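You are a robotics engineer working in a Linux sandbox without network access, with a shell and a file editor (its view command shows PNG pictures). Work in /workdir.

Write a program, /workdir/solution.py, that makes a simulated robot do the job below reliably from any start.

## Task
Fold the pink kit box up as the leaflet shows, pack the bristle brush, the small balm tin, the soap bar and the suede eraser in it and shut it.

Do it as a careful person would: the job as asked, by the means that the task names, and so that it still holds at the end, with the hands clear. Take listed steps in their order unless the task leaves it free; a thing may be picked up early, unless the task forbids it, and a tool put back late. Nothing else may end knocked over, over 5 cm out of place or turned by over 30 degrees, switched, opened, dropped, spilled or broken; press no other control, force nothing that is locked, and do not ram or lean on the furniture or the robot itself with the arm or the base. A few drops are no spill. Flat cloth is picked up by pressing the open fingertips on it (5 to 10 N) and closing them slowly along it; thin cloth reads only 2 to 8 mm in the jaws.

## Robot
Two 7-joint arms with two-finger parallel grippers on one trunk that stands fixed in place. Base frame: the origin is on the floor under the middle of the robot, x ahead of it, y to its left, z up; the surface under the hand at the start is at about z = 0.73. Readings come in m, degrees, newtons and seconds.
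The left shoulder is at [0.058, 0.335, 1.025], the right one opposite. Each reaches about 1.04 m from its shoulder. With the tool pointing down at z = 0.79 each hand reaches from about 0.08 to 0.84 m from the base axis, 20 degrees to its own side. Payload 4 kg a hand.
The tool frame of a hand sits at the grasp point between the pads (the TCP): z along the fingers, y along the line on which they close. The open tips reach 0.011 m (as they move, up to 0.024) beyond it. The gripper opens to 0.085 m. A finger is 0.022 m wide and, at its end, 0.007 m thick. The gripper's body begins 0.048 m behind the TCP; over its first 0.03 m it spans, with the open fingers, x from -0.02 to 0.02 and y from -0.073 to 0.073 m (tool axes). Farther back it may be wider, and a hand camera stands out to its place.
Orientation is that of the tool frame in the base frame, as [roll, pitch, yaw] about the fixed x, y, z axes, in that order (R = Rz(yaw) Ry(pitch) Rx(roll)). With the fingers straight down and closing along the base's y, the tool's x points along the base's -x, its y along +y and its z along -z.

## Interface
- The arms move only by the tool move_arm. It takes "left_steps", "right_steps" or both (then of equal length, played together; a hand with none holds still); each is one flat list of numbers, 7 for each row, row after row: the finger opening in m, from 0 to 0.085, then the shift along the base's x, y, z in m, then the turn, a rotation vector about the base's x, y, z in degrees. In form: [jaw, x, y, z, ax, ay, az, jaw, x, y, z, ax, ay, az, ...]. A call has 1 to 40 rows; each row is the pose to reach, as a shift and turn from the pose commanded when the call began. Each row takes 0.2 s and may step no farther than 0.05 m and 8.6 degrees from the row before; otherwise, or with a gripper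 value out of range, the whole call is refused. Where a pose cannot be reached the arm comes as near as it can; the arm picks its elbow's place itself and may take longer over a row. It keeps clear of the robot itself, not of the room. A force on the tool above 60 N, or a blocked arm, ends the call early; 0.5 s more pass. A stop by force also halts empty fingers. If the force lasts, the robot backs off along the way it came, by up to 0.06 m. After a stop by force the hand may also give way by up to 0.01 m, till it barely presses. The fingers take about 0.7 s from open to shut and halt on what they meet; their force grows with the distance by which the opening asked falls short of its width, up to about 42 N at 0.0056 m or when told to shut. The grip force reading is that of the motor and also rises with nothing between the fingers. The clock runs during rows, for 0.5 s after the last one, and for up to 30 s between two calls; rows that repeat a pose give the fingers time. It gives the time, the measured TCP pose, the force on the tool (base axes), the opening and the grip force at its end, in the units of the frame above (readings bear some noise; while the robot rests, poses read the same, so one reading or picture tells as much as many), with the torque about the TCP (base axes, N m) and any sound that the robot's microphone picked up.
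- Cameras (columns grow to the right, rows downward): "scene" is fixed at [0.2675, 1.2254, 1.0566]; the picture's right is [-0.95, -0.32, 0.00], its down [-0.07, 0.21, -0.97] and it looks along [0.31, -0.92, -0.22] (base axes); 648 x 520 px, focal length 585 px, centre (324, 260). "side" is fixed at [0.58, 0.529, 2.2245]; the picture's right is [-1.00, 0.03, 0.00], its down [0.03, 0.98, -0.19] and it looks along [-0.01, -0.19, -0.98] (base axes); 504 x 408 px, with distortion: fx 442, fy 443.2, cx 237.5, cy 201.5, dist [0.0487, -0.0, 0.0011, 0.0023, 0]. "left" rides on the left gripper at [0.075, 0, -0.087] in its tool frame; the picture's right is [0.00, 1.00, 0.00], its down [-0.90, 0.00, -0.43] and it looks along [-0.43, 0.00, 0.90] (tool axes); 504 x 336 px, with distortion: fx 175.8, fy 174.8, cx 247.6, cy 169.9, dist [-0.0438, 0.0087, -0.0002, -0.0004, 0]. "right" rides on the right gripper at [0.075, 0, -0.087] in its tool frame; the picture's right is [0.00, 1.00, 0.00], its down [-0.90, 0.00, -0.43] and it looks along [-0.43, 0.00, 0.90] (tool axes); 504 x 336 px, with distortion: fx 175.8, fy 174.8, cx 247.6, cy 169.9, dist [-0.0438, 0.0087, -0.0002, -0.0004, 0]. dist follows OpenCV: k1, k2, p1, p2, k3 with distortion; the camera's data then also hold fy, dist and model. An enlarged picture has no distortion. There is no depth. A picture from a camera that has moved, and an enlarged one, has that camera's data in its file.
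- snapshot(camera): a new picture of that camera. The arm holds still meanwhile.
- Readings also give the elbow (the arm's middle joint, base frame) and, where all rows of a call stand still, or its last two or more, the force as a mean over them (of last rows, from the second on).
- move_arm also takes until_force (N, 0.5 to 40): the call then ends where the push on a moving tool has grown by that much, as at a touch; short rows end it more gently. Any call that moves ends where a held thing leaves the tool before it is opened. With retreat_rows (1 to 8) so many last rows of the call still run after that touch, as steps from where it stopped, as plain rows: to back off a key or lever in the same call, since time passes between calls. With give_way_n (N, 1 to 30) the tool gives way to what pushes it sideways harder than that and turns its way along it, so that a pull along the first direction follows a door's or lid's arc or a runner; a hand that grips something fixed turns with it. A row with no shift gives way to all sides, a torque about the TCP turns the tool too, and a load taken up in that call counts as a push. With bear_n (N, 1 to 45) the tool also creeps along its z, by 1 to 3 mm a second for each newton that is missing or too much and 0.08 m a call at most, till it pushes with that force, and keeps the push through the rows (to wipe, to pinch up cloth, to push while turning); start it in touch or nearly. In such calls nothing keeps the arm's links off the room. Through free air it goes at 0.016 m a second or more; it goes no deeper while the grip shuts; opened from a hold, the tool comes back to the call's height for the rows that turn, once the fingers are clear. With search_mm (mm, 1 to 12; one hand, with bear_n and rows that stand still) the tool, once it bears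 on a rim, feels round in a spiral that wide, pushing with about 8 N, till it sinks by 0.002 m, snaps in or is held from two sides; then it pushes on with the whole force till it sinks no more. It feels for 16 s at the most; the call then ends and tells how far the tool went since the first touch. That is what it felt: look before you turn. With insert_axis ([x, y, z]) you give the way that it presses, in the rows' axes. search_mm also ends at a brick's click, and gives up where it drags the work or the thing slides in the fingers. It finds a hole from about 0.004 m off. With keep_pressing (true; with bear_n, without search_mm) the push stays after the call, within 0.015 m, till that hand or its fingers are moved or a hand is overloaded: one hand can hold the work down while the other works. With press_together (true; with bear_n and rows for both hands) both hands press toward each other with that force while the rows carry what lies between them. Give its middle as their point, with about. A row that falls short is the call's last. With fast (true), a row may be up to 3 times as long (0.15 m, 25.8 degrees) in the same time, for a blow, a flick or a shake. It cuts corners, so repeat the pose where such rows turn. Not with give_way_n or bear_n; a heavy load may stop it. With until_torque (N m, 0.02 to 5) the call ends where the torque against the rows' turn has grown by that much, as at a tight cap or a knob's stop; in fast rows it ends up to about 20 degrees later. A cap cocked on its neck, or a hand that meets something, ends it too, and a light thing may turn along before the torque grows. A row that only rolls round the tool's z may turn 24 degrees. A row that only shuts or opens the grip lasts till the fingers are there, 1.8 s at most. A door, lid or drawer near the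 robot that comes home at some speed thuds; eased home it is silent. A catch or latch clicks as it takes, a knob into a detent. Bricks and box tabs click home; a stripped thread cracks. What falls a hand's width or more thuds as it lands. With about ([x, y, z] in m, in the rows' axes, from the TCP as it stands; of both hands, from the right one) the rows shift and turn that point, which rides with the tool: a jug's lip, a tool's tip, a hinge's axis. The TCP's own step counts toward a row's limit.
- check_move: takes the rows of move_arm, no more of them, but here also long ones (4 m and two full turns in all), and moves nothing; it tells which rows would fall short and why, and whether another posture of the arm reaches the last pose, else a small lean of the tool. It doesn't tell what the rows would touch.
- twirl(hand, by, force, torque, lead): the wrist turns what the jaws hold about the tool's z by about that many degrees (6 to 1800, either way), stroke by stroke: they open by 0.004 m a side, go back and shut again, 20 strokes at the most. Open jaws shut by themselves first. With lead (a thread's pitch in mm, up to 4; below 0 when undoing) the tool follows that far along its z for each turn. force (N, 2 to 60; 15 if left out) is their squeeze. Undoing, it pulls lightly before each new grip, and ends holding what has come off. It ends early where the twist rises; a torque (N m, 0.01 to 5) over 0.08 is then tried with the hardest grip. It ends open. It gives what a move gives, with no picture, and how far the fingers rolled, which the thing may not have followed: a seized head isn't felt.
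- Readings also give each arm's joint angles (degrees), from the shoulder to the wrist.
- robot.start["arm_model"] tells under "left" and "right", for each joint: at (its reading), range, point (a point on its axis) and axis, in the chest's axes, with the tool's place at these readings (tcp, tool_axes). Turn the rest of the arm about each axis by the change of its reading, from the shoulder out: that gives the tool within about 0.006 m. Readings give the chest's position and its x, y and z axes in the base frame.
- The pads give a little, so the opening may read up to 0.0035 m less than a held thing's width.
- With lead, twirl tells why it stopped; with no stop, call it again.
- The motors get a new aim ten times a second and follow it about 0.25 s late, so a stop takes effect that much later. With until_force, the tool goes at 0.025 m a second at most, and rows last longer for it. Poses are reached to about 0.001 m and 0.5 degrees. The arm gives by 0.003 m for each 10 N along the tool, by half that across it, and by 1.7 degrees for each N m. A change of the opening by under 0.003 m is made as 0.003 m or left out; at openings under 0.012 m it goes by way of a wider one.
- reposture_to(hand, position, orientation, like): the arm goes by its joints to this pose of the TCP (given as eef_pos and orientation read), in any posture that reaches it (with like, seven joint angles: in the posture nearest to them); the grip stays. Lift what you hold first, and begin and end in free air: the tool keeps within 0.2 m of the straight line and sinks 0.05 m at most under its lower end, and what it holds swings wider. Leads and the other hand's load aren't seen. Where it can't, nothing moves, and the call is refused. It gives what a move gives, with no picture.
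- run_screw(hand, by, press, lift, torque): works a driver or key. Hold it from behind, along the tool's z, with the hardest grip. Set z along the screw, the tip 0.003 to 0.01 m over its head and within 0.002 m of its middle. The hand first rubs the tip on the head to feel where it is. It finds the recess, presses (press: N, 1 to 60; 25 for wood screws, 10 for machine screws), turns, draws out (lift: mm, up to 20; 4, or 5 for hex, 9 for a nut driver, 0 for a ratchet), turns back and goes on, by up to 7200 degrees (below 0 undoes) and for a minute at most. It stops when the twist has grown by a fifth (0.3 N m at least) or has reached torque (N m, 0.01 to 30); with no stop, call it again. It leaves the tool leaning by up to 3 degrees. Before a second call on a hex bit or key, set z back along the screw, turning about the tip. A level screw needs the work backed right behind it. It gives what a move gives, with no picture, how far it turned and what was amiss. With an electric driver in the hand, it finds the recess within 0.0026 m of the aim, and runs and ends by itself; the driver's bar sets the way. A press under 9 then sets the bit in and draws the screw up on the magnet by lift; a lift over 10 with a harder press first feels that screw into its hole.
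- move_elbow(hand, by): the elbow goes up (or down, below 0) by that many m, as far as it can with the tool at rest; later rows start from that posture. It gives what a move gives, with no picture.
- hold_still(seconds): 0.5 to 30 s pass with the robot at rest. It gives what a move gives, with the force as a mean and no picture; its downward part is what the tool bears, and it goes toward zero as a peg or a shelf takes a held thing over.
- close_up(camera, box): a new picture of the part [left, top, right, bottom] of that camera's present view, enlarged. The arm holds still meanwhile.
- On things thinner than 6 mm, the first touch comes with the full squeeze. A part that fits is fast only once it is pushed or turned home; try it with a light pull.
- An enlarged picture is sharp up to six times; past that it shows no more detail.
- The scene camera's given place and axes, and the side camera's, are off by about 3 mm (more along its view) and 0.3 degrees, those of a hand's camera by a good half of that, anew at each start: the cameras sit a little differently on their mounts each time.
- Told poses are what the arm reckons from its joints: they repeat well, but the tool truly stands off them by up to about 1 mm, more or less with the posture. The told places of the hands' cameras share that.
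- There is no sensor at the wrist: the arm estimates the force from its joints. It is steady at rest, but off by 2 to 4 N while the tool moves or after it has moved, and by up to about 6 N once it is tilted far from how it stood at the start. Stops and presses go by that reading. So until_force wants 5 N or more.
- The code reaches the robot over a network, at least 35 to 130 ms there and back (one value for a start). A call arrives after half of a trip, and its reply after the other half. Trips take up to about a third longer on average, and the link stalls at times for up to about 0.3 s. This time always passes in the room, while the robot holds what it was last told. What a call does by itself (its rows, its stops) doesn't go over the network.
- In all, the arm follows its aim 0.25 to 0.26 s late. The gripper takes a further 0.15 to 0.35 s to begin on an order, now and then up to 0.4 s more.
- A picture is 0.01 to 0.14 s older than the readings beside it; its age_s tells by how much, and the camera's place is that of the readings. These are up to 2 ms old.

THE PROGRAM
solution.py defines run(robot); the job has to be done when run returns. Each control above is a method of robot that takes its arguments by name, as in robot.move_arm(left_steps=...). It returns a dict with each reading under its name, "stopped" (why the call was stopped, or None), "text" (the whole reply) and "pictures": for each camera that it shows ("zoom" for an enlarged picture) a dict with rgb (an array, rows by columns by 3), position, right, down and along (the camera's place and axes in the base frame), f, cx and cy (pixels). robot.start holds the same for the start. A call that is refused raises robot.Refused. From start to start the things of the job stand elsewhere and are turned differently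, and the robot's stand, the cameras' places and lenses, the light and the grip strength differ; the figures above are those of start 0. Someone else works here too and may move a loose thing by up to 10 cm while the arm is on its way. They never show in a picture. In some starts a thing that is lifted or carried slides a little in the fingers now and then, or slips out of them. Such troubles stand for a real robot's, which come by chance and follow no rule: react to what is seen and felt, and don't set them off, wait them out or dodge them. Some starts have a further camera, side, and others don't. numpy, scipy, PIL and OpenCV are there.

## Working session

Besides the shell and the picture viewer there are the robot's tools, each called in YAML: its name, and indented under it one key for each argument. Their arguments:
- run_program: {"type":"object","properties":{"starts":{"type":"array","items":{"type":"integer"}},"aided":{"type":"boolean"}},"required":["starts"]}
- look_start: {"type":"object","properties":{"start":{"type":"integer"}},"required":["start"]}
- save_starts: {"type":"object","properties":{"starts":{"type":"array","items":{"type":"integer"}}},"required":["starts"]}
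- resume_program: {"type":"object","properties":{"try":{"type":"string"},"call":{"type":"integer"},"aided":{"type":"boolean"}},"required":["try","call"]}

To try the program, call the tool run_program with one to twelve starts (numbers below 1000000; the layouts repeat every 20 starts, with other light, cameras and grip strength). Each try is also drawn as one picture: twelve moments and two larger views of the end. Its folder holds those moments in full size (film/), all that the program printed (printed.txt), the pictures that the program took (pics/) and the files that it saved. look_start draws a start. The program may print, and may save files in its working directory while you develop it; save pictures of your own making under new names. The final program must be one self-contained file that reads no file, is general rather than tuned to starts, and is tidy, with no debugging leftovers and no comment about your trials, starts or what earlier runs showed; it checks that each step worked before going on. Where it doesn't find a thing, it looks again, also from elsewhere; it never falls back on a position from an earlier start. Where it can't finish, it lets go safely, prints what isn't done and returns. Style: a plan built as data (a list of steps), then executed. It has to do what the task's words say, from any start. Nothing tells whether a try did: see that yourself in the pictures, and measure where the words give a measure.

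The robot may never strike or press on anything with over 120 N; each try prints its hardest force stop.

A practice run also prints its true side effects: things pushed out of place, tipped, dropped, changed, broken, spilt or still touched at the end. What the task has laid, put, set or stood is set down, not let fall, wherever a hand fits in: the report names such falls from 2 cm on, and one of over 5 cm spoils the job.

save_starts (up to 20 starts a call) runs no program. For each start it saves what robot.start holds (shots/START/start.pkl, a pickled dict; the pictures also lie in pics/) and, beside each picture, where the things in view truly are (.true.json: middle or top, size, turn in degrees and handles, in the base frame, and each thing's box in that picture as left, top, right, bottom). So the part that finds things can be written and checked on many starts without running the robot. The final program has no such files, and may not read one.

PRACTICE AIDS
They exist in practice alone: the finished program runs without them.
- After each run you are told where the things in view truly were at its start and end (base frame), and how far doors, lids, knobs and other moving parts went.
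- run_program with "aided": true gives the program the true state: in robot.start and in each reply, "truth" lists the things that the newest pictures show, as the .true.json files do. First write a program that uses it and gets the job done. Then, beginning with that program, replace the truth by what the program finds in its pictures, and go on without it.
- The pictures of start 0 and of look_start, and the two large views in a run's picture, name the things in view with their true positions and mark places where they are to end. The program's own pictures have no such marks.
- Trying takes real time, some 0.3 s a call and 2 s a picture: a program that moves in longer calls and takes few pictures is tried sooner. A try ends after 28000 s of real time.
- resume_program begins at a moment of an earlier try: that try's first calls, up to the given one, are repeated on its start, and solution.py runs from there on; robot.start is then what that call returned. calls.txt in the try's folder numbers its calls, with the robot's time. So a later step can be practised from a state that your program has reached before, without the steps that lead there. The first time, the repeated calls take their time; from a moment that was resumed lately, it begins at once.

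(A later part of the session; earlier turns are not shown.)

View /workdir/runs/103_start302/film.png

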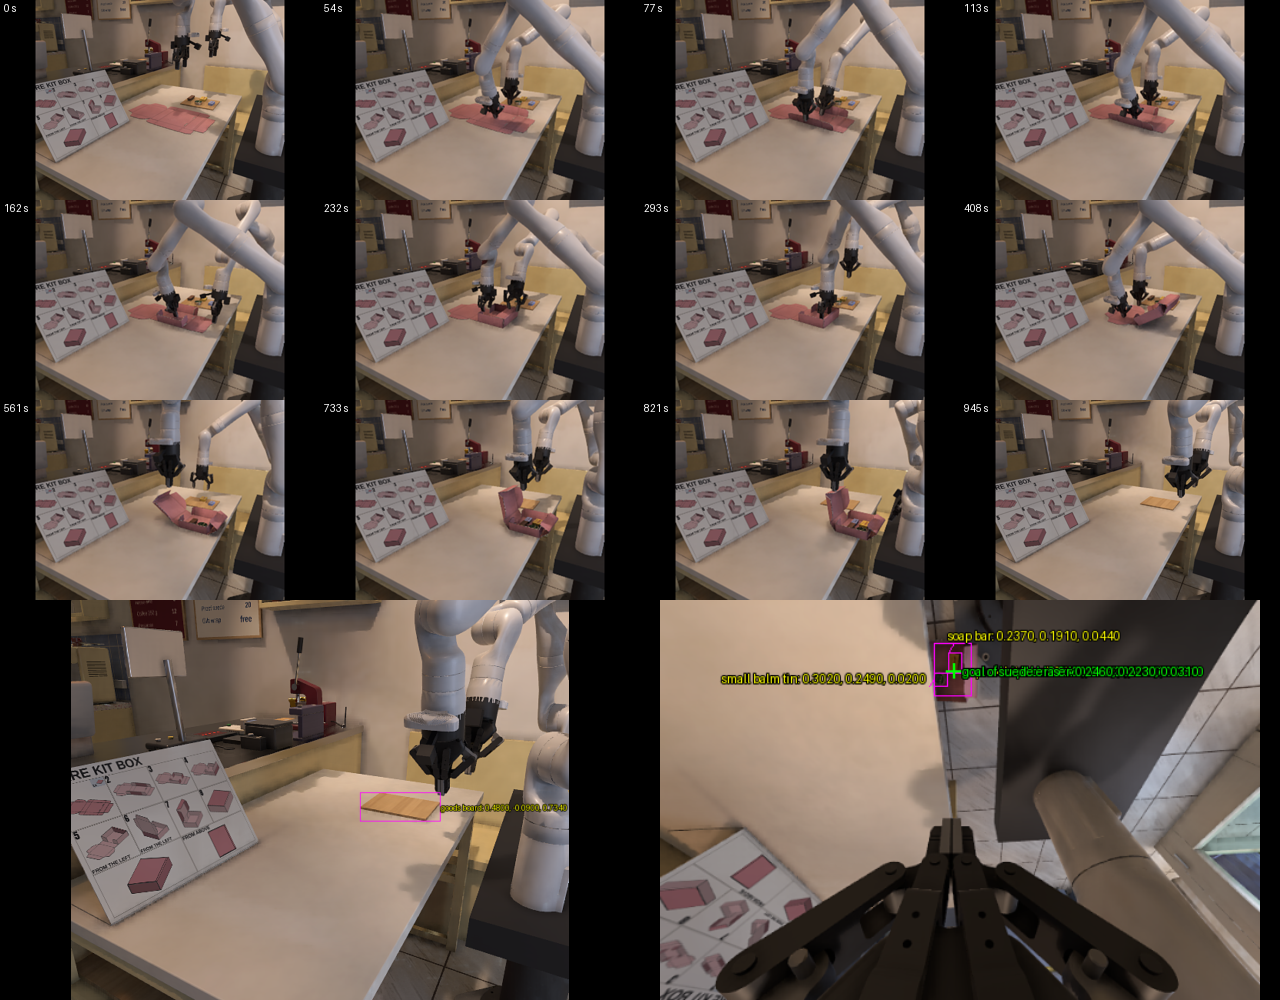

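```bash
cd /workdir && cat src/b_job.py
```

```text
# ---------------------------------------------------------------- the work

SQUEEZE = 0.005
# Where the goods are looked for: the hand's x, y and heading, and the middle and half size of the area, by the box
LOOKOUTS = ((0.06, -0.25, -90), (-0.02, -0.04, -90), (0.06, -0.35, -90), (0.05, -0.29, -30), (-0.03, -0.2, -105),
            (0, -0.1, -20), (0, 0.12, -90), (0, 0.28, -90))
NEARBY = (0.05, -0.1), (0.22, 0.42)


def raised(q, by):
    return q + vec(0, 0, by, 0, 0, 0, 0)


def at_height(q, z):
    return np.r_[q[:2], TABLE + z, q[3:]]


def opened(q, jaw):
    return np.r_[q[:6], jaw]


def toward(degrees):
    return vec(cos(degrees), sin(degrees))


def metres(*points):
    return np.array(points) / 1000


def along(yaw):
    """The heading along a line that suits the wrists."""
    return (yaw + 120) % 180 - 120


def lies(name, seen):
    """Whether a good is seen flat or on its side, not on end."""
    return seen.fault < FLAT or seen.length > 0.85 * GOODS[name].size[0]


class Job:
    """The robot at the box. Points are in the box's axes: x toward the lid, y to the left, z up from the table."""

    def __init__(self, robot):
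        self.arms, self.sight = Arms(robot), Sight()
        self.box, self.berth, self.table, self.views = None, None, {}, []
        self.attempt, self.load, self.packed = 0, None, []

    # ---- moving

    def move(self, paths, **options):
        """Run {hand: [pose, ...]}. Tells whether a touch that was asked for ended it."""
        stopped = self.arms.move(paths, carrying=bool(self.load), **options)
        if stopped and ("until_force" not in options or "left the tool" in stopped):
            raise Failed(stopped)
        return bool(stopped)

    def go(self, hand, path, **options):
        return self.move({hand: path}, **options)

    def travel(self, goals, height=0.12):
        """Up, across and down to {hand: pose}."""
        over = lambda q: at_height(q, max(height, q[2] - TABLE))
        self.move({hand: [over(self.arms.aim[hand]), over(goal), goal] for hand, goal in goals.items()
                   if not np.allclose(self.arms.aim[hand], goal, atol=1e-4)})

    def press(self, hand, q, force, sideways=(0, 0), done=lambda: False):
        """Press down at q till the hand bears with about that force and pushes sideways as asked, or till done()."""
        free, goal = self.arms.force(hand), raised(q, -force / 3000)
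        for _ in range(4):
            self.go(hand, [goal], step=0.008)
            miss = -vec(*sideways, -force) - (self.arms.force(hand) - free)
            if force == 47: show(self, 'pressing', hand)  #dev
            if done() or abs(miss[2]) < min(0.12 * force, 4) and np.linalg.norm(miss[:2]) < 4:
                break
            goal = goal - np.r_[np.clip(miss / (1600, 1600, 2300), -0.009, 0.009), 0, 0, 0, 0]
            goal[2] = max(goal[2], q[2] - 0.033)

    def holder(self, x, y, heading, lean):
        """The pose of shut fingers that hold the flat card down."""
        return self.box.pose((x, y, CARD + 0.011 * sin(np.hypot(*lean))), heading, lean)

    def side_holder(self, hand, x, y):
        """The pose in which the other hand holds the card, leaning away from this hand's side."""
        s = SIGN[hand]
        return self.holder(x, -y * s, -90 * s, (0, -25 * s))

    def lid_holder(self, x):
        """The pose in which the right hand holds the card while the left one works at the lid's far edge."""
        return self.holder(x, -0.01, -90, (-10, -25))

    def parked(self, hand):
        """A travel goal that keeps this hand out of the other one's way."""
        return {hand: self.box.pose((0.05, 0.25 if hand == "left" else -0.6, 0.25), 90 * SIGN[hand])}

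    def let_go(self, hand, by=0.01):
        q = np.r_[self.arms.measured(hand)[:3], self.arms.aim[hand][3:]]
        self.go(hand, [q, raised(q, by)], step=0.015)

    def back_off(self):
        """Set down what is carried, let go of the card and lift both hands."""
        arms, load, self.load = self.arms, self.load, None
        for hand in HANDS:
            q = opened(arms.measured(hand), arms.aim[hand][6])
            if arms.holds(hand):
                if hand == load:
                    arms.move({hand: [at_height(q, 0.02)]}, step=0.005, until_force=6)
                    q = arms.aim[hand]
                q = opened(q, min(0.085, arms.width(hand) + (0.012 if hand == load else 0.05)))
            arms.move({hand: [q, q, q, at_height(q, max(0.2, q[2] - TABLE))]}, step=0.02)

    # ---- looking

    def view(self, hand, table=None):
        fingers = OPEN_FINGERS if self.arms.aim[hand][6] > 0.04 else SHUT_FINGERS
        return View(hand, self.arms.call("snapshot", camera=hand)["pictures"][hand], table, fingers)

    def view_from_sides(self, box):
        goals = {hand: box.pose((0.05, 0.09 * s, 0.212), 90 * s, (0, 15 * s)) for hand, s in SIGN.items()}
        flipped = {hand: at_height(self.arms.aim[hand], 0.28) for hand in HANDS if self.arms.flipped(hand)}
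        if flipped:
            self.travel({hand: raised(goal + vec(0, 0.12 * SIGN[hand], 0, 0, 0, 0, 0), 0.05)
                         for hand, goal in goals.items()} | flipped)
            for hand in flipped:
                self.arms.reposture(hand, raised(goals[hand], 0.05))
        self.travel(goals, 0.235)
        self.arms.take_bearings()
        self.views = [self.view(hand) for hand in HANDS]
        self.table = {view.hand: view.table for view in self.views}
        return self.views

    def find_blank(self):
        """Find the flat blank, then calibrate both cameras on it, with each hand turned two ways."""
        for place in ((0.48, 0.15, 0), (0.48, -0.12, 0), (0.38, 0.25, 0), (0.58, 0, 0)):
            box = self.sight.search(self.view_from_sides(Box(place)), Box(place))
            if self.sight.matches(self.views, box):
                break
        else:
            raise Failed("the flat box is nowhere to be seen")
        if abs(box.place[2]) > 25:
            raise Failed("the box lies turned too far for the arms to fold it")
        self.travel({hand: box.pose((0.03, 0.085 * s, 0.2), 0) for hand, s in SIGN.items()})
        views = [self.view(hand) for hand in HANDS]
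        self.box = self.sight.calibrate(views + self.view_from_sides(box), box)
        self.berth = min(0.44, self.box.place[0] - 0.078)

    def look(self, expected):
        """Bring the box's place and the folds that were worked on up to date, from elsewhere if need be."""
        for aside in ((0, 0, 0), (0, 0, 0), (0, -0.08, 0), (-0.06, 0.06, 0)):
            views = self.view_from_sides(Box(self.box.place + aside))
            box = self.sight.track(views, self.box, expected)
            if not self.sight.matches(views, box):
                box = self.sight.track(views, self.sight.search(views, self.box), expected)
            if self.sight.matches(views, box):
                shift, self.box = np.linalg.norm(box.place[:2] - self.box.place[:2]), box
                if shift < 0.03:
                    return
        raise Failed("the box can't be made out")

    # ---- folding

    def lift_edge(self, hand, rest, hinge, out, length, heading, hold, angle, lean=(0, 0)):
        """Prise a flat panel off the table: push its edge toward the crease and drag it up by friction.

        The panel reaches `length` from `hinge` in the direction `out`, and the other hand holds the card at `hold`.
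        One that rests at an angle already is left as it is.
        Returns the fingertip's pose by distance from the crease and height, and how far the arm gave.
        """
        box, arms, force = self.box, self.arms, 28
        ahead, shift = box.axes[:2, :2] @ toward(out), vec(0, 0)

        def tip(r, z):
            return box.pose((*(hinge + (r + shift[0]) * toward(out)), z + shift[1]), heading,
                            1.5 * toward(out) + lean, spot=(-0.011 * cos(heading - out), 0, 0))

        outside = length + 0.008
        self.travel({hand: tip(outside, 0.02), OTHER[hand]: raised(hold, 0.008)})
        self.press(OTHER[hand], hold, 42, 9 * ahead)
        self.go(hand, [tip(outside, 0.005), tip(outside, -0.002), tip(outside, -0.002)])
        shift[1] = arms.measured(hand)[2] - within_reach(hand, tip(outside, 0))[2]
        if shift[1] > 0.005:
            raise Failed("the finger did not get down to the table")
        if rest > 6:
            return tip, 0.016
        r = length - force / 2100
        self.go(hand, [tip(outside, -0.001), tip(r, -0.001)], step=0.005)
        for _ in range(3):
            push = arms.force(hand)[:2] @ ahead
            if push > force - 2:
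                break
            r -= min(0.009, (force - push) / 1400)
            self.go(hand, [tip(r, -0.001)], step=0.005)
        lag = (arms.measured(hand) - arms.aim[hand])[:2] @ ahead
        show(self, f'edge lag={lag*1000:.1f} shift={(r + lag - length)*1000:.1f},{shift[1]*1000:.1f}', 'both')  #dev
        if abs(r + lag - length) < 0.008:
            shift[0] = r + lag - length
        self.go(hand, [tip((length - lag) * cos(a), (length - 0.008) * sin(a)) for a in np.linspace(0, angle, 7)[1:]])
        self.go(hand, [tip(outside, (length - 0.012) * sin(angle))], step=0.012)
        show(self, 'flip', hand)  #dev
        return tip, lag

    def flip(self, hand, name, hinge, out, length, hold, depth):
        """Raise a flat panel and crease it to `depth` degrees, since card springs back by almost half."""
        tip, lag = self.lift_edge(hand, self.box.angle[name], hinge, out, length, out, hold, 38)
        outside, r = length + 0.008, length - 0.0085
        self.go(hand, [tip(outside, 0.005), tip(outside, 0), tip(outside, 0), tip(length, 0), tip(length - lag / 2, 0)])
        up = [tip((length - lag * share) * cos(a), r * sin(a))
              for a, share in ((12, 0.5), (24, 0.4), (36, 0.25), (50, 0.1), (65, 0))]
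        over = [tip(r * cos(a) + CARD / 2 * sin(a), r * sin(a) + CARD / 2 * (1 - cos(a)))
                for a in [*np.arange(80, depth - 4, 14), depth, depth]]
        self.go(hand, up + over)
        show(self, 'over', hand)  #dev
        self.go(hand, over[-3::-1] + [tip(0.035, 0.04)])

    def raise_side(self, hand):
        s = SIGN[hand]
        self.flip(hand, hand + " side", vec(0, s * HALF_Y), 90 * s, WALL, self.side_holder(hand, 0, 0.03), 141)
        self.let_go(OTHER[hand])

    def fold_ears(self, hand):
        """Sweep each ear round its crease on the leaning side wall, then nudge that wall up again."""
        s, box, hold = SIGN[hand], self.box, self.side_holder(hand, 0, 0.03)

        def tip(end, a, r=0.045):
            wall = HALF_Y + np.interp(a, (0, 60, 120), (0.0073, 0.0052, 0.0073))
            return box.pose((end * (0.0735 + r * cos(a) + 0.011 * sin(a)), s * (wall - r * sin(a) + 0.014 * cos(a)),
                             0.027 + 0.012 * max(0, sin(a))), 90 * s)

        self.travel({OTHER[hand]: raised(hold, 0.008), hand: box.pose((-0.115, s * 0.14, 0.08), 90 * s)})
        self.press(OTHER[hand], hold, 18)
        for end, ear in ((-1, "front ear"), (1, "back ear")):
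            if box.angle[f"{hand} {ear}"] > 82:
                continue
            self.travel({hand: tip(end, -35)}, 0.09)
            sweep = [tip(end, a) for a in np.linspace(-15, 183, 12)]
            self.go(hand, sweep + sweep[-1:])
            show(self, 'ear', hand)  #dev
            self.go(hand, sweep[-2:3:-1] + [tip(end, 45)])
            show(self, 'back', hand)  #dev
            self.go(hand, [tip(end, a) for a in (60, 80, 100, 110, 100, 90, 80, 70, 55)] + [raised(tip(end, 55), 0.05)])
            show(self, 'rest')  #dev
        beside = lambda y: box.pose((0, s * y, 0.028), 90 * s, spot=(-0.011, 0, 0))
        self.travel({hand: beside(0.14)}, 0.09)
        self.go(hand, [beside(0.0935), beside(0.0935), beside(0.125)], step=0.015)
        self.let_go(OTHER[hand])

    def lift_front(self):
        """Prise up the front's far edge and push the whole front up against the ears once, to crease it."""
        hold, rest = self.holder(0.015, -0.01, 0, (12, 18)), self.box.angle["front wall"] + self.box.angle["inner wall"]
        tip, _ = self.lift_edge("right", rest, vec(-0.1285, -0.01), 180, 0.051, 0, hold, 48, (0, -12))
        for points, step in (([(-190, 5), (-190, 0), (-190, 0), (-176, 0), (-172, 10), (-162, 28), (-145, 48)], 0.015),
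                             ([(-122, 65), (-101, 76), (-84, 80), (-67, 80)], 0.015),
                             ([(-100, 84), (-160, 100)], 0.025)):
            self.go("right", [tip(-0.1285 - x, z) for x, z in metres(*points)], step=step)
            show(self, 'front', 'right')  #dev
        self.let_go("left")

    def stand_sides(self):
        """Set the right side upright; the open left hand then keeps both up by pressing on the back ears."""
        box = self.box
        around = lambda y, z, jaw: box.pose((-0.035, y, z), 180, (0, -10 if z > WALL else 0), jaw)
        on_ears = lambda y, z: box.pose((0.075, y, z), 0, jaw=0.085)
        self.travel({"right": around(-0.104, 0.07, 0.05), "left": on_ears(0.014, 0.075)}, 0.13)
        self.go("right", [around(*q) for q in metres((-104, 8, 50), (-98, 7, 28), (-93.5, 6, 14), (-91.5, 5, 6))],
                step=0.02)
        self.go("left", [on_ears(*q) for q in metres((14, 58), (7, 50), (0, 44), (0, 28))], step=0.008)
        show(self, 'ears', 'left')  #dev
        self.go("right", [around(-HALF_Y, 0.006, 0.025), around(-HALF_Y, 0.07, 0.025),
                          box.pose((-0.08, -0.13, 0.13), 180, (0, -10))])
        show(self, 'off', 'left')  #dev
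        if self.arms.measured("left")[2] < on_ears(0, 0.03)[2]:
            raise Failed("the left fingers slipped off the back ears")

    def astride(self, *spans, times=1, tilt=0):
        """The right hand's poses at the front wall, each given by its near and far fingertip's x and height in mm."""
        return [self.box.pose((near, -0.035, z + 0.0035), 90, (-tilt, -18), far - near, (0, (near - far) / 2, 0))
                for near, far, z in metres(*spans) for _ in range(times)]

    def bend_front(self):
        """Get the right fingers astride the upright front wall, with the inner wall bent down under the far one."""
        def pushing(angles, shift=(0, 0)):
            x, z = (48.5, 7, 36) @ toward(180 - np.cumsum(angles)).T + (-79.5, 1.5) + shift
            return x - 48, x, z

        rest = vec(*[self.box.angle[name] for name in ("front wall", "wall top", "inner wall")])
        if rest[1] + rest[2] < 50:
            upright = vec(90, rest[1] + 7, rest[2] + 8)
            bends = [*np.linspace(rest, upright, 5), *np.linspace(upright, (90, 15, 96), 6)[1:]]
            path = self.astride(pushing(rest, (-28, -10)), *map(pushing, bends))
        else:  # the inner wall is creased already and would land on the ears: the near finger goes first
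            path = (self.astride((-122, -37, 26), (-100, -15, 33), (-77, 8, 40), tilt=25)
                    + self.astride((-77, -35, 44), times=4, tilt=25))
< truncated lines 294-461 >
...      """The highest point that a good at this place may stand on."""
        return vec(*place, TABLE + (CARD if self.box.contains(place) else BOARD))

    def sightings(self, name):
        """Look for a good beside the box and in it, from one place after another. Doubtful sightings come last."""
        doubtful = []
        for x, y, heading in LOOKOUTS:
            q = self.box.pose((x, y, 0.15), heading)
            hand, away = self.packer(q[1])
            self.travel({hand: q, **away}, 0.16)
            seen = self.sight.find(self.view(hand, self.table[hand]), name, vec(*q[:2], TABLE + BOARD), 0.22)
            record(self, 'seek', name, seen)  #dev
            if seen.fault < FLAT:
                yield seen
            elif seen is not UNSEEN and np.all(abs(self.box.local(*seen.place) - NEARBY[0]) < NEARBY[1]):
                doubtful.append(seen)
        yield from sorted(doubtful, key=lambda seen: seen.fault)

    def follow(self, name, seen):
        """Hover over a good till it is seen to stay under the hand.

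        Returns the hand, the sighting and the rims of the other goods, or None if the good is not there.
        """
        hand, away = self.packer(seen.place[1])
        for _ in range(4):
            heading, floor, seen = 0 if is_round(name) else along(seen.yaw), self.floor(seen.place), UNSEEN
            for back in np.roll((0, 0.075), self.attempt):  # a highlight may hide a colour from one place
                spot = floor + (*(-back * toward(heading)), 0.1)
                self.travel({hand: pose(spot, heading, jaw=0.085), **away}, 0.1)
                view = self.view(hand, self.table[hand])
                seen = surest([seen, self.sight.find(view, name, floor, 0.14)])
                record(self, 'hover', name, seen)  #dev
                if seen.fault < FLAT:
                    break
            if seen is UNSEEN or np.linalg.norm(seen.place - floor[:2]) > (0.14 if seen.fault < FLAT else 0.06):
                return None
            if np.linalg.norm(seen.place - floor[:2]) < 0.008:
                apart = [name] if self.box.contains(seen.place) else [name, *self.packed]
                return hand, seen, self.sight.rims(view, [other for other in GOODS if other not in apart], floor)
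        return None

    def approach(self, name, seen, others):
        """The heading with which the fingers best pass the walls and the other goods, and the opening to spare."""
        width = GOODS[name].size[1]

        def spare(heading):
            jaw = width + 0.024
            for points, half_width, thickness in ((others, 0.013, 0.014), (self.box.walls(), 0.021, 0.02)):
                ahead, aside = abs((points - seen.place) @ turn((0, 0, 1), heading)[:2, :2]).T
                jaw = np.min(2 * (aside[ahead < half_width] - thickness), initial=jaw)
            return jaw - width

        if is_round(name):
            headings = [self.box.place[2] - a for a in (0, 30, -30, 60, 90, -60)]
        else:
            headings = [along(seen.yaw + a) for a in ((0, 90) if seen.length < 1.5 * width else (0,))]
        heading = max(headings, key=spare)
        log('   approach', name, [(round(h), round(spare(h) * 1000)) for h in headings])  #dev
        return heading, spare(heading)

    def drag_clear(self, hand, name, seen, heading, others):
        """Drag a good by its top, away from what lies too close beside it for a finger."""
        arms, obstacles = self.arms, np.r_[others, self.box.walls()]
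        top = lambda z: pose(self.floor(seen.place) + (0, 0, GOODS[name].size[2] + z), heading)
        way = max(0.022 * toward(np.arange(0, 360, 30)).T, key=lambda way: cdist([seen.place + way], obstacles).min())
        self.go(hand, [top(z) for z in (0.08, 0.08, 0.08, 0.03)])
        if self.go(hand, [top(-0.015)], step=0.005, until_force=6):
            self.press(hand, arms.aim[hand], 6)
            show(self, f'drag {way*1000}', hand)  #dev
            self.go(hand, [arms.aim[hand] + np.r_[way, np.zeros(5)]], step=0.004)
            show(self, 'dragged', hand)  #dev
        self.let_go(hand)

    def grip(self, hand, name, seen, heading, spare):
        """Feel down to what the good stands on and close the fingers on it, whichever way up it lies."""
        arms, floor = self.arms, self.floor(seen.place)
        jaw = GOODS[name].size[1] + np.clip(spare, 0.008, (0.024, 0.012, 0.008)[self.attempt % 3])
        self.go(hand, [pose(floor + (0, 0, z), heading, jaw=jaw) for z in (0.1, 0.065 if seen.fault < FLAT else 0.1)])
        self.go(hand, [pose(vec(*seen.place, TABLE - 0.003), heading, jaw=jaw)], step=0.005, until_force=6)
        height = arms.measured(hand)[2] - TABLE - tip_reach(jaw)
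        show(self, f'touch {height*1000:.1f}', hand)  #dev
        if height > (BOARD + 0.005 if lies(name, seen) else 0.035):
            raise Failed(f"a finger met something at the {name}")
        for width in GOODS[name].size[1:]:
            q = pose(vec(*seen.place, TABLE + height + 0.003), heading, jaw=width)
            self.go(hand, [q] + [opened(q, width - SQUEEZE)] * 3)
            show(self, f'grip {name} w={arms.width(hand)*1000:.1f} g={arms.state[hand+"_grip_force"]}', hand)  #dev
            if arms.holds(hand):
                break
        if not arms.holds(hand):
            raise Failed(f"the {name} is not in the fingers")
        self.load = hand
        if not -0.005 < arms.width(hand) - width < 0.002:
            raise Failed(f"the fingers hold something other than just the {name}")

    def carry(self, hand, spot, heading, others, height):
        """Take what the hand holds to a spot and set it down. Where the way is free, it stays low up to the wall."""
        box, q = self.box, self.arms.aim[hand]
        width, start = q[6] + SQUEEZE, box.local(*q[:2])
        over = lambda x, y, z: opened(box.pose((x, y, z), heading, jaw=width), q[6])
        path, lane = [at_height(q, height + tip_reach(width))], -0.16 - 0.02 * abs(cos(heading))
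        if start[1] < lane:
            corners = [start, (start[0], lane), (spot[0], lane)]
            track = [box.point(x, y, 0)[:2] for x, y in np.linspace(corners[:2], corners[1:], 20).reshape(-1, 2)]
            low = 0.019 if cdist(track, others).min(initial=1) > 0.046 else 0.046
            log('   carry', low, round(cdist(track, others).min(initial=1) * 1000))  #dev
            path = [at_height(q, low + tip_reach(width)), over(*corners[1], low), over(*corners[2], low),
                    over(*corners[2], height)]
        self.go(hand, path + [over(*spot, height)], step=0.045)
        self.go(hand, [over(*spot, 0.002)], step=0.005, until_force=6)
        show(self, 'down', hand)  #dev
        self.load, q = None, opened(self.arms.aim[hand], width + 0.009)
        self.go(hand, [q, q, q, at_height(q, 0.12)])

    def pack_one(self, name, dragged=False):
        found = next(filter(None, (self.follow(name, seen) for seen in self.sightings(name))), None)
        if not found:
            raise Failed(f"the {name} is nowhere to be seen")
        hand, seen, others = found
        heading, spare = self.approach(name, seen, others)
        if spare < 0.012 and lies(name, seen) and not dragged:
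            self.drag_clear(hand, name, seen, heading, others)
            self.look({})
            return self.pack_one(name, dragged=True)
        self.grip(hand, name, seen, heading, spare)
        if lies(name, seen):
            return self.carry(hand, GOODS[name].spot, GOODS[name].heading, others, 0.07)
        self.carry(hand, (0.02, -0.16), 0, others, 0.085)
        self.travel({hand: self.box.pose((0.07, -0.16, 0.042), 0)}, 0.1)
        self.go(hand, [self.box.pose((0.01, -0.16, 0.042), 0)], step=0.012)
        raise Failed("it stood on end, too tall for the box, and has been laid down")

    def pack(self, *names):
        """Pack those of these goods that are not in place. One that slips is taken up again, wherever it fell."""
        for name in [name for name in names if name not in self.packed]:
            try:
                self.pack_one(name)
            except Failed as reason:
                print(f"pack the {name}: {reason}")
                self.back_off()
                self.look({})
                self.pack_one(name)

    # ---- shutting

    def straddle(self, hand, lid, depth, lift=0.0):
        """One fingertip lies on the lid, the other beside its wing, `depth` inside the wing's upright place."""
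        s, jaw, slope = SIGN[hand], 0.066, 90 - lid
        ahead = np.interp(lid, (41, 62), (0.08, 0.094))
        x, z = HALF_X - ahead, 0.05 + (ahead * sin(slope) + CARD / 2) / cos(slope)
        return self.box.pose((x + 0.011, s * (0.0885 - depth), z - jaw * sin(35) + lift), 0, (0, 35 * s), jaw,
                             (0, -s * jaw / 2, 0))

    def shoehorn(self, x, z):
        lean = (-23, -np.clip(100 * (self.box.place[1] - 0.13), 0, 14))
        return self.box.pose((x, -0.04, z), 180, lean, spot=(-0.011, 0, 0))

    def hold_front(self):
        """Lay the right fingers on the front wall: they hold the tray and lead the lid's flap in like a shoehorn."""
        self.travel({"right": self.shoehorn(-0.095, 0.067)})
        self.go("right", [self.shoehorn(-0.059, 0.067)], step=0.02)
        self.press("right", self.shoehorn(-0.059, 0.061), 15)
        show(self, 'guide', 'right')  #dev

    def lower_lid(self):
        """Swing the lid over; both hands then squeeze its wings in and lower them between the sides."""
        box = self.box
        self.travel(self.parked("left"))
        self.hold_front()
        self.travel({"left": self.behind_lid(min(28, box.angle["back wall"])) + vec(0.008, 0, 0, 0, 0, 0, 0)}, 0.22)
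        self.go("left", [self.behind_lid(a) for a in (32, 40, 50, 60, 70, 80, 90)]
                + [self.behind_lid(90, a) for a in (10, 20, 30, 38, 44, 41)], step=0.025)
        show(self, 'up', 'both')  #dev
        self.let_go("right")
        self.go("right", [box.pose((-0.1, -0.16, 0.1), 90, (0, -25)), self.straddle("right", 41, -0.075, 0.01),
                          self.straddle("right", 41, -0.035, 0.006), self.straddle("right", 41, -0.035)])
        self.go("left", [raised(self.arms.aim["left"], 0.02), self.straddle("left", 41, -0.035, 0.04),
                         self.straddle("left", 41, -0.035)])
        for stage in ((41, 0), (41, 0.006), (48, 0.006), (54, 0.006), (54, -0.015), (54, -0.015, 0.04)):
            self.move({hand: [self.straddle(hand, *stage)] for hand in HANDS}, step=0.01)
            show(self, f'straddle {stage}', 'both')  #dev

    def shut_lid(self):
        """Push the lid down, its flap sliding along the right fingers into the box, and press it home."""
        on_lid = lambda a: self.behind_lid(90, a, 0.095)
        self.hold_front()
        self.travel({"left": on_lid(55)}, 0.16)
        for a in (64, 69, 74, 79):
            if self.go("left", [on_lid(a)], step=0.015, until_force=15):
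                break
            show(self, f'lid {a}', 'both')  #dev
        self.go("right", [self.shoehorn(-0.085, 0.07), self.box.pose((-0.11, -0.1, 0.1), 180, (-5, -15))])
        for a in (84, 88, 92, 95):
            if self.go("left", [on_lid(a)], step=0.015, until_force=15):
                break
        show(self, f'lid {a}', 'left')  #dev
        self.let_go("left", 0.1)


# ---------------------------------------------------------------- the plan

# Afterwards the card has to rest at `folds`, {panel: (least, usual, most angle)}; `check` tells what else is amiss.
Step = namedtuple("Step", "what action arguments folds check", defaults=((), {}, None))
LEANING, SQUARE, EAR, WING, TUCKED = (48, 70, 100), (80, 89, 100), (80, 90, 112), (33, 46, 75), (42, 87, 120)
OPEN = {"back wall": (14, 29, 60), "lid": (-15, 8, 30)}
SHUT = {"back wall": (84, 90, 100), "lid": (86, 92, 105), "flap": (65, 91, 125)}

PLAN = [
    *[Step(f"raise the {hand} side", Job.raise_side, (hand,), {f"{hand} side": LEANING}) for hand in HANDS[::-1]],
    *[Step(f"fold the {hand} ears in", Job.fold_ears, (hand,),
           {f"{hand} front ear": EAR, f"{hand} back ear": EAR, f"{hand} side": LEANING}) for hand in HANDS[::-1]],
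    Step("lift the front wall", Job.lift_front, (), {"front wall": (20, 35, 95), "inner wall": (-5, 22, 70)}),
    Step("roll the front wall over the ears and lock it", Job.lock_front, (),
         {"front wall": SQUARE, "wall top": (65, 90, 115), "inner wall": (65, 90, 115),
          "left side": SQUARE, "right side": SQUARE}),
    Step("draw the tray near", Job.draw_near, check=Job.check_near),
    Step("tuck the back ears in", Job.tuck_back_ears, (), {"left back ear": EAR, "right back ear": EAR}),
    Step("lift the lid's far edge", Job.lift_lid_edge, (), {"flap": (17, 27, 70)}),
    Step("raise the back wall", Job.raise_back, (), {**OPEN, "back wall": (22, 31, 60), "flap": (-10, 12, 60)}),
    *[Step(f"fold the lid's {hand} wing", Job.fold_wing, (hand,), {f"{hand} wing": WING, **OPEN})
      for hand in HANDS[::-1]],
    Step("fold the lid's flap", Job.fold_flap, (), {"flap": (78, 91, 115), **OPEN}),
    *[Step(f"pack the {name}", Job.pack, [*GOODS][:n], check=Job.check_goods) for n, name in enumerate(GOODS, 1)],
    Step("lower the lid with its wings inside", Job.lower_lid, (),
         {"back wall": (72, 85, 100), "lid": (50, 64, 100), "left wing": TUCKED, "right wing": TUCKED}),
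    Step("shut the lid with its flap tucked in", Job.shut_lid, (), SHUT),
    Step("press the front wall home", Job.press_home, (), {"front wall": SQUARE, **SHUT}),
]
ATTEMPTS = 4


def carry_out(job, step):
    """Do a step and look at the outcome; do it again till the outcome is right."""
    for job.attempt in range(ATTEMPTS):
        try:
            step.action(job, *step.arguments)
        except Failed as reason:
            print(f"{step.what}: {reason}")
            job.back_off()
        job.look({name: usual for name, (_, usual, _) in step.folds.items()})
        record(job, step.action.__name__, *step.arguments[-1:])  #dev
        amiss = [f"the {name} stands at {job.box.angle[name]:.0f} degrees"
                 for name, (least, _, most) in step.folds.items() if not least <= job.box.angle[name] <= most]
        if step.check:
            amiss += step.check(job, *step.arguments)
        if not amiss:
            return
        print(f"{step.what}: {', '.join(amiss)}")
    raise Failed(", ".join(amiss))


def run(robot):
    job, left = Job(robot), list(PLAN)
    try:
        left = begin(job, left)  #dev
        if job.box is None:  #dev
          job.find_blank()
        record(job, 'flat'); keep(job, left)  #dev
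        while left:
            carry_out(job, left[0])
            left.pop(0)
            if keep(job, left): return  #dev
        print("The box is folded, packed and shut.")
    except (Failed, robot.Refused) as reason:
        job.back_off()
        print(f"Stopped: {reason}. Not done: {'; '.join(step.what for step in left)}.")
```

```bash
cd /workdir && sed -n 290,465p src/b_job.py
```

```text
            path = self.astride(pushing(rest, (-28, -10)), *map(pushing, bends))
        else:  # the inner wall is creased already and would land on the ears: the near finger goes first
            path = (self.astride((-122, -37, 26), (-100, -15, 33), (-77, 8, 40), tilt=25)
                    + self.astride((-77, -35, 44), times=4, tilt=25))
        self.travel({"right": path[0]}, 0.13)
        self.go("right", path[1:], step=0.012)
        show(self, 'below', 'both')  #dev
        self.go("right", self.astride((-76, -41, 42), times=3), step=0.012)
        show(self, 'upright', 'both')  #dev

    def lock_front(self):
        """Roll the front wall over the ears, squeeze it flat and press its tabs into their slots."""
        box, arms = self.box, self.arms
        on_top = lambda z: box.pose((-0.076, 0.052, z), 0, (0, 18))
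        work = lambda *spans, times: self.go("right", self.astride(*spans, times=times), step=0.012)
        self.stand_sides()
        self.bend_front()
        work((-76, -41, 36), (-77, -47, 29), (-77, -55, 23), (-78, -62, 20), (-78, -65, 19), (-78, -65, 19), times=2)
        show(self, f'roll w={arms.width("right")*1000:.1f}', 'both')  #dev
        self.let_go("left", 0.04)
        work((-75, -72, 20), times=4)
        show(self, f'squeeze w={arms.width("right")*1000:.1f}', 'right')  #dev
        if not 0.005 < arms.width("right") < 0.022:
            raise Failed("the front wall did not fold flat round the ears")
        self.go("left", [box.pose((0.03, 0.07, 0.1), 0, (0, 15)), on_top(0.084), on_top(0.064)])
        arms.clicks = 0
        locked = lambda: arms.clicks >= 2
        for _ in range(3):
            work((-78, -69, 20), times=3)
            self.press("left", on_top(0.056), 47, done=locked)
            for span in ((-78, -69, 13), (-81, -63, 13)):
                if not locked():
                    self.go("right", self.astride(span, times=3), step=0.004)
                    show(self, 'drag', 'both')  #dev
            if locked():
                break
            self.let_go("left", 0.008)
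            work((-75, -72, 20), times=4)
        self.go("right", self.astride((-86, -61, 22), (-105, -30, 30), times=3) + self.astride((-105, -30, 90))
                + [box.pose((-0.075, -0.16, 0.12), 90, (0, -18))])
        self.let_go("left")
        if locked():
            self.press_home()

    def press_home(self):
        """Press straight down on the rolled front wall, to seat its tabs."""
        home = self.box.pose((-0.075, 0, 0.053), 0)
        self.travel({"left": raised(home, 0.012), "right": self.box.pose((0, -0.2, 0.2), -90)}, 0.065)
        show(self, 'before home', 'left')  #dev
        self.press("left", home, 36)
        show(self, 'home', 'left')  #dev
        self.let_go("left")

    def draw_near(self):
        """Slide the tray toward the robot, so that both hands reach the lid and keep clear of the leaflet beside it."""
        box, way = self.box, max(0, self.box.place[0] - self.berth)
        hook = lambda x, z: box.pose((x, 0, z), 0, jaw=0.085, spot=(-0.011, 0, 0))
        self.travel({"left": hook(-0.05, 0.022), "right": box.pose((-0.07, -0.22, 0.2), -90)})
        self.go("left", [hook(-0.068 - way, 0.022)], step=0.012)
        self.go("left", [hook(-0.055 - way, 0.022), hook(-0.055 - way, 0.08)])
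        self.box = Box((*box.point(-way, 0, 0)[:2], box.place[2]), box.angle)

    def check_near(self):
        return ["the tray is still too far off"] if self.box.place[0] > self.berth + 0.012 else []

    def tuck_back_ears(self):
        """Push both back ears well in, so that the lid's wings will pass them."""
        for hand, s in SIGN.items():
            hold = self.side_holder(hand, 0.2, 0.035)
            sweep = [self.box.pose((0.0735 + 0.044 * cos(a) + 0.011 * sin(a),
                                    s * (HALF_Y - 0.044 * sin(a) + 0.0125 * cos(a)), 0.028), 90 * s)
                     for a in np.linspace(50, 178, 9)]
            self.travel({hand: sweep[0], OTHER[hand]: raised(hold, 0.008)}, 0.1)
            self.press(OTHER[hand], hold, 30)
            self.go(hand, sweep + sweep[-1:])
            self.go(hand, sweep[-2:1:-1] + [raised(sweep[1], 0.05)])
            self.let_go(OTHER[hand])

    def behind_lid(self, wall, lid=0, reach=0.124):
        """The pose of the shut left hand that holds the back wall and the lid at these angles."""
        if lid == 0:
            x = HALF_X + np.interp(wall, (20, 50), (0.191, 0.194)) * cos(wall) + CARD / 2 * sin(wall)
            z = 0.194 * sin(wall) - 0.02
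        else:
            x, z = HALF_X - reach * sin(lid) + CARD / 2 * cos(lid), 0.05 + reach * cos(lid) + CARD / 2 * sin(lid)
        return self.box.pose((x, 0, z), 0, spot=(-0.011, 0, 0))

    def lift_lid_edge(self):
        """Prise the lid's far edge off the table, so that a finger gets behind it."""
        self.lift_edge("left", 0, vec(0.27, 0), 0, FLAP, 0, self.lid_holder(0.16), 52)
        self.let_go("right")

    def raise_back(self):
        """Lift the lid by its far edge, pinch that edge and swing the taut card up, to crease the back wall."""
        box, hold = self.box, self.lid_holder(-0.01)
        far = lambda x, z, jaw: box.pose((x, 0, z), 90, jaw=jaw, spot=(0, jaw / 2, 0))
        edge = lambda angles: (WALL, LID, FLAP) @ toward(np.cumsum(angles)).T + (HALF_X, CARD / 2)
        rest = [box.angle[name] for name in ("back wall", "lid", "flap")]
        x, z = edge(rest)
        bite = min(z - 0.004, 0.018)
        held = lambda angles, jaw: far(*(edge(angles) - (CARD / 2, bite)), jaw)
        self.travel({"right": raised(hold, 0.008), "left": far(x + 0.011, z + 0.01, 0.05)}, z + 0.06)
        show(self, 'astride', 'left')  #dev
        self.press("right", hold, 30)
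        bends = np.linspace(rest, (10, 30, 50), 7)
        self.go("left", [far(x + 0.011, z - bite, 0.05)] + [held(angles, 0.05) for angles in bends], step=0.015)
        show(self, 'lift', 'left')  #dev
        self.go("left", [held(bends[-1], jaw) for jaw in (0.04, 0.03, 0.02, 0.01, 0, 0, 0)])
        show(self, f'pinch w={self.arms.width("left")}', 'both')  #dev
        if not self.arms.holds("left"):
            raise Failed("the lid's edge is not in the fingers")
        arc = [raised(held((wall, lid, 90 - wall - lid), 0), 0.002)
               for wall, lid in ((25, 20), (40, 10), (55, 0), (70, 0), (82, 0), (90, 6), (90, 16))]
        self.go("left", arc, step=0.02)
        self.arms.call("snapshot", camera="scene"); show(self, 'arc', 'both')  #dev
        self.go("left", arc[::-1], step=0.025)
        self.go("left", [held((30, 10, 20), 0.05)] * 3 + [far(0.275, 0.2, 0.05)])
        self.let_go("right")

    def tip_back(self, hand, hold):
        """Press the lid onto the table, along the arc of the spot where it is to be held: it backs the next fold."""
        box = self.box
        r = box.local(*hold[:2])[0] - HALF_X
        arc = [hold + np.r_[box.axes @ (r * cos(a) - r, 0, r * sin(a) + 0.008), 0, 0, 0, 0]
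               for a in np.linspace(box.angle["back wall"] + 8, 0, 6)]
        self.travel({hand: arc[0]}, 0.17)
        self.go(hand, arc[1:], step=0.015)
        show(self, 'laid', hand)  #dev
        return arc[::-1]

    def fold_wing(self, hand):
        """Crease a wing against the lid, which the other hand holds flat on the table."""
        hold = self.side_holder(hand, 0.2, 0.035)
        way_up = self.tip_back(OTHER[hand], hold)
        self.flip(hand, hand + " wing", vec(0.2, SIGN[hand] * 0.087), 90 * SIGN[hand], 0.041, hold, 98)
        self.go(hand, [at_height(self.arms.aim[hand], 0.2)])
        self.go(OTHER[hand], way_up, step=0.02)

    def fold_flap(self):
        """Crease the flap right over, so that it springs back to square."""
        hold = self.lid_holder(0.17)
        way_up = self.tip_back("right", hold)
        self.flip("left", "flap", vec(0.27, 0), 0, FLAP, hold, 186)
        self.go("left", [at_height(self.arms.aim["left"], 0.2)])
        self.go("right", way_up, step=0.02)

    # ---- packing

    def check_goods(self, *names):
        """See which of these goods lie in their places, clear of where the lid's wings come down."""
        box, (hand, away) = self.box, self.packer(self.box.place[1])
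        self.travel({hand: box.pose((-0.075, 0, 0.13), 0), **away}, 0.16)
        views = [self.view(hand, self.table[hand]), *self.views]

        def in_place(name):
            found = [self.sight.find(view, name, box.point(0, 0, CARD), 0.1) for view in views]
            log(name, [(f'{f.fault:.2f}', round(f.length * 1000), ((box.local(*f.place) - GOODS[name].spot) * 1000).round()) if f is not UNSEEN else None for f in found], name in TRUTH and ((box.local(*TRUTH[name]['centre'][:2]) - GOODS[name].spot) * 1000).round())  #dev
            if found[0].fault < 2 * FLAT and abs(box.local(*found[0].place)[1]) + found[0].length / 2 > 0.083:
                return False
            return any(lies(name, seen) and np.all(abs(box.local(*seen.place) - GOODS[name].spot) < 0.012)
                       for seen in found)

        self.packed = [name for name in names if in_place(name)]
        return [f"the {name} is not in its place" for name in names if name not in self.packed]

    def packer(self, y):
        """The hand that packs a good which lies at this y, and the travel goal of the other hand."""
        hand = "left" if max(self.box.place[1], y) > 0.23 else "right"
        return hand, self.parked(OTHER[hand])

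    def floor(self, place):
        """The highest point that a good at this place may stand on."""
        return vec(*place, TABLE + (CARD if self.box.contains(place) else BOARD))

    def sightings(self, name):
        """Look for a good beside the box and in it, from one place after another. Doubtful sightings come last."""
```

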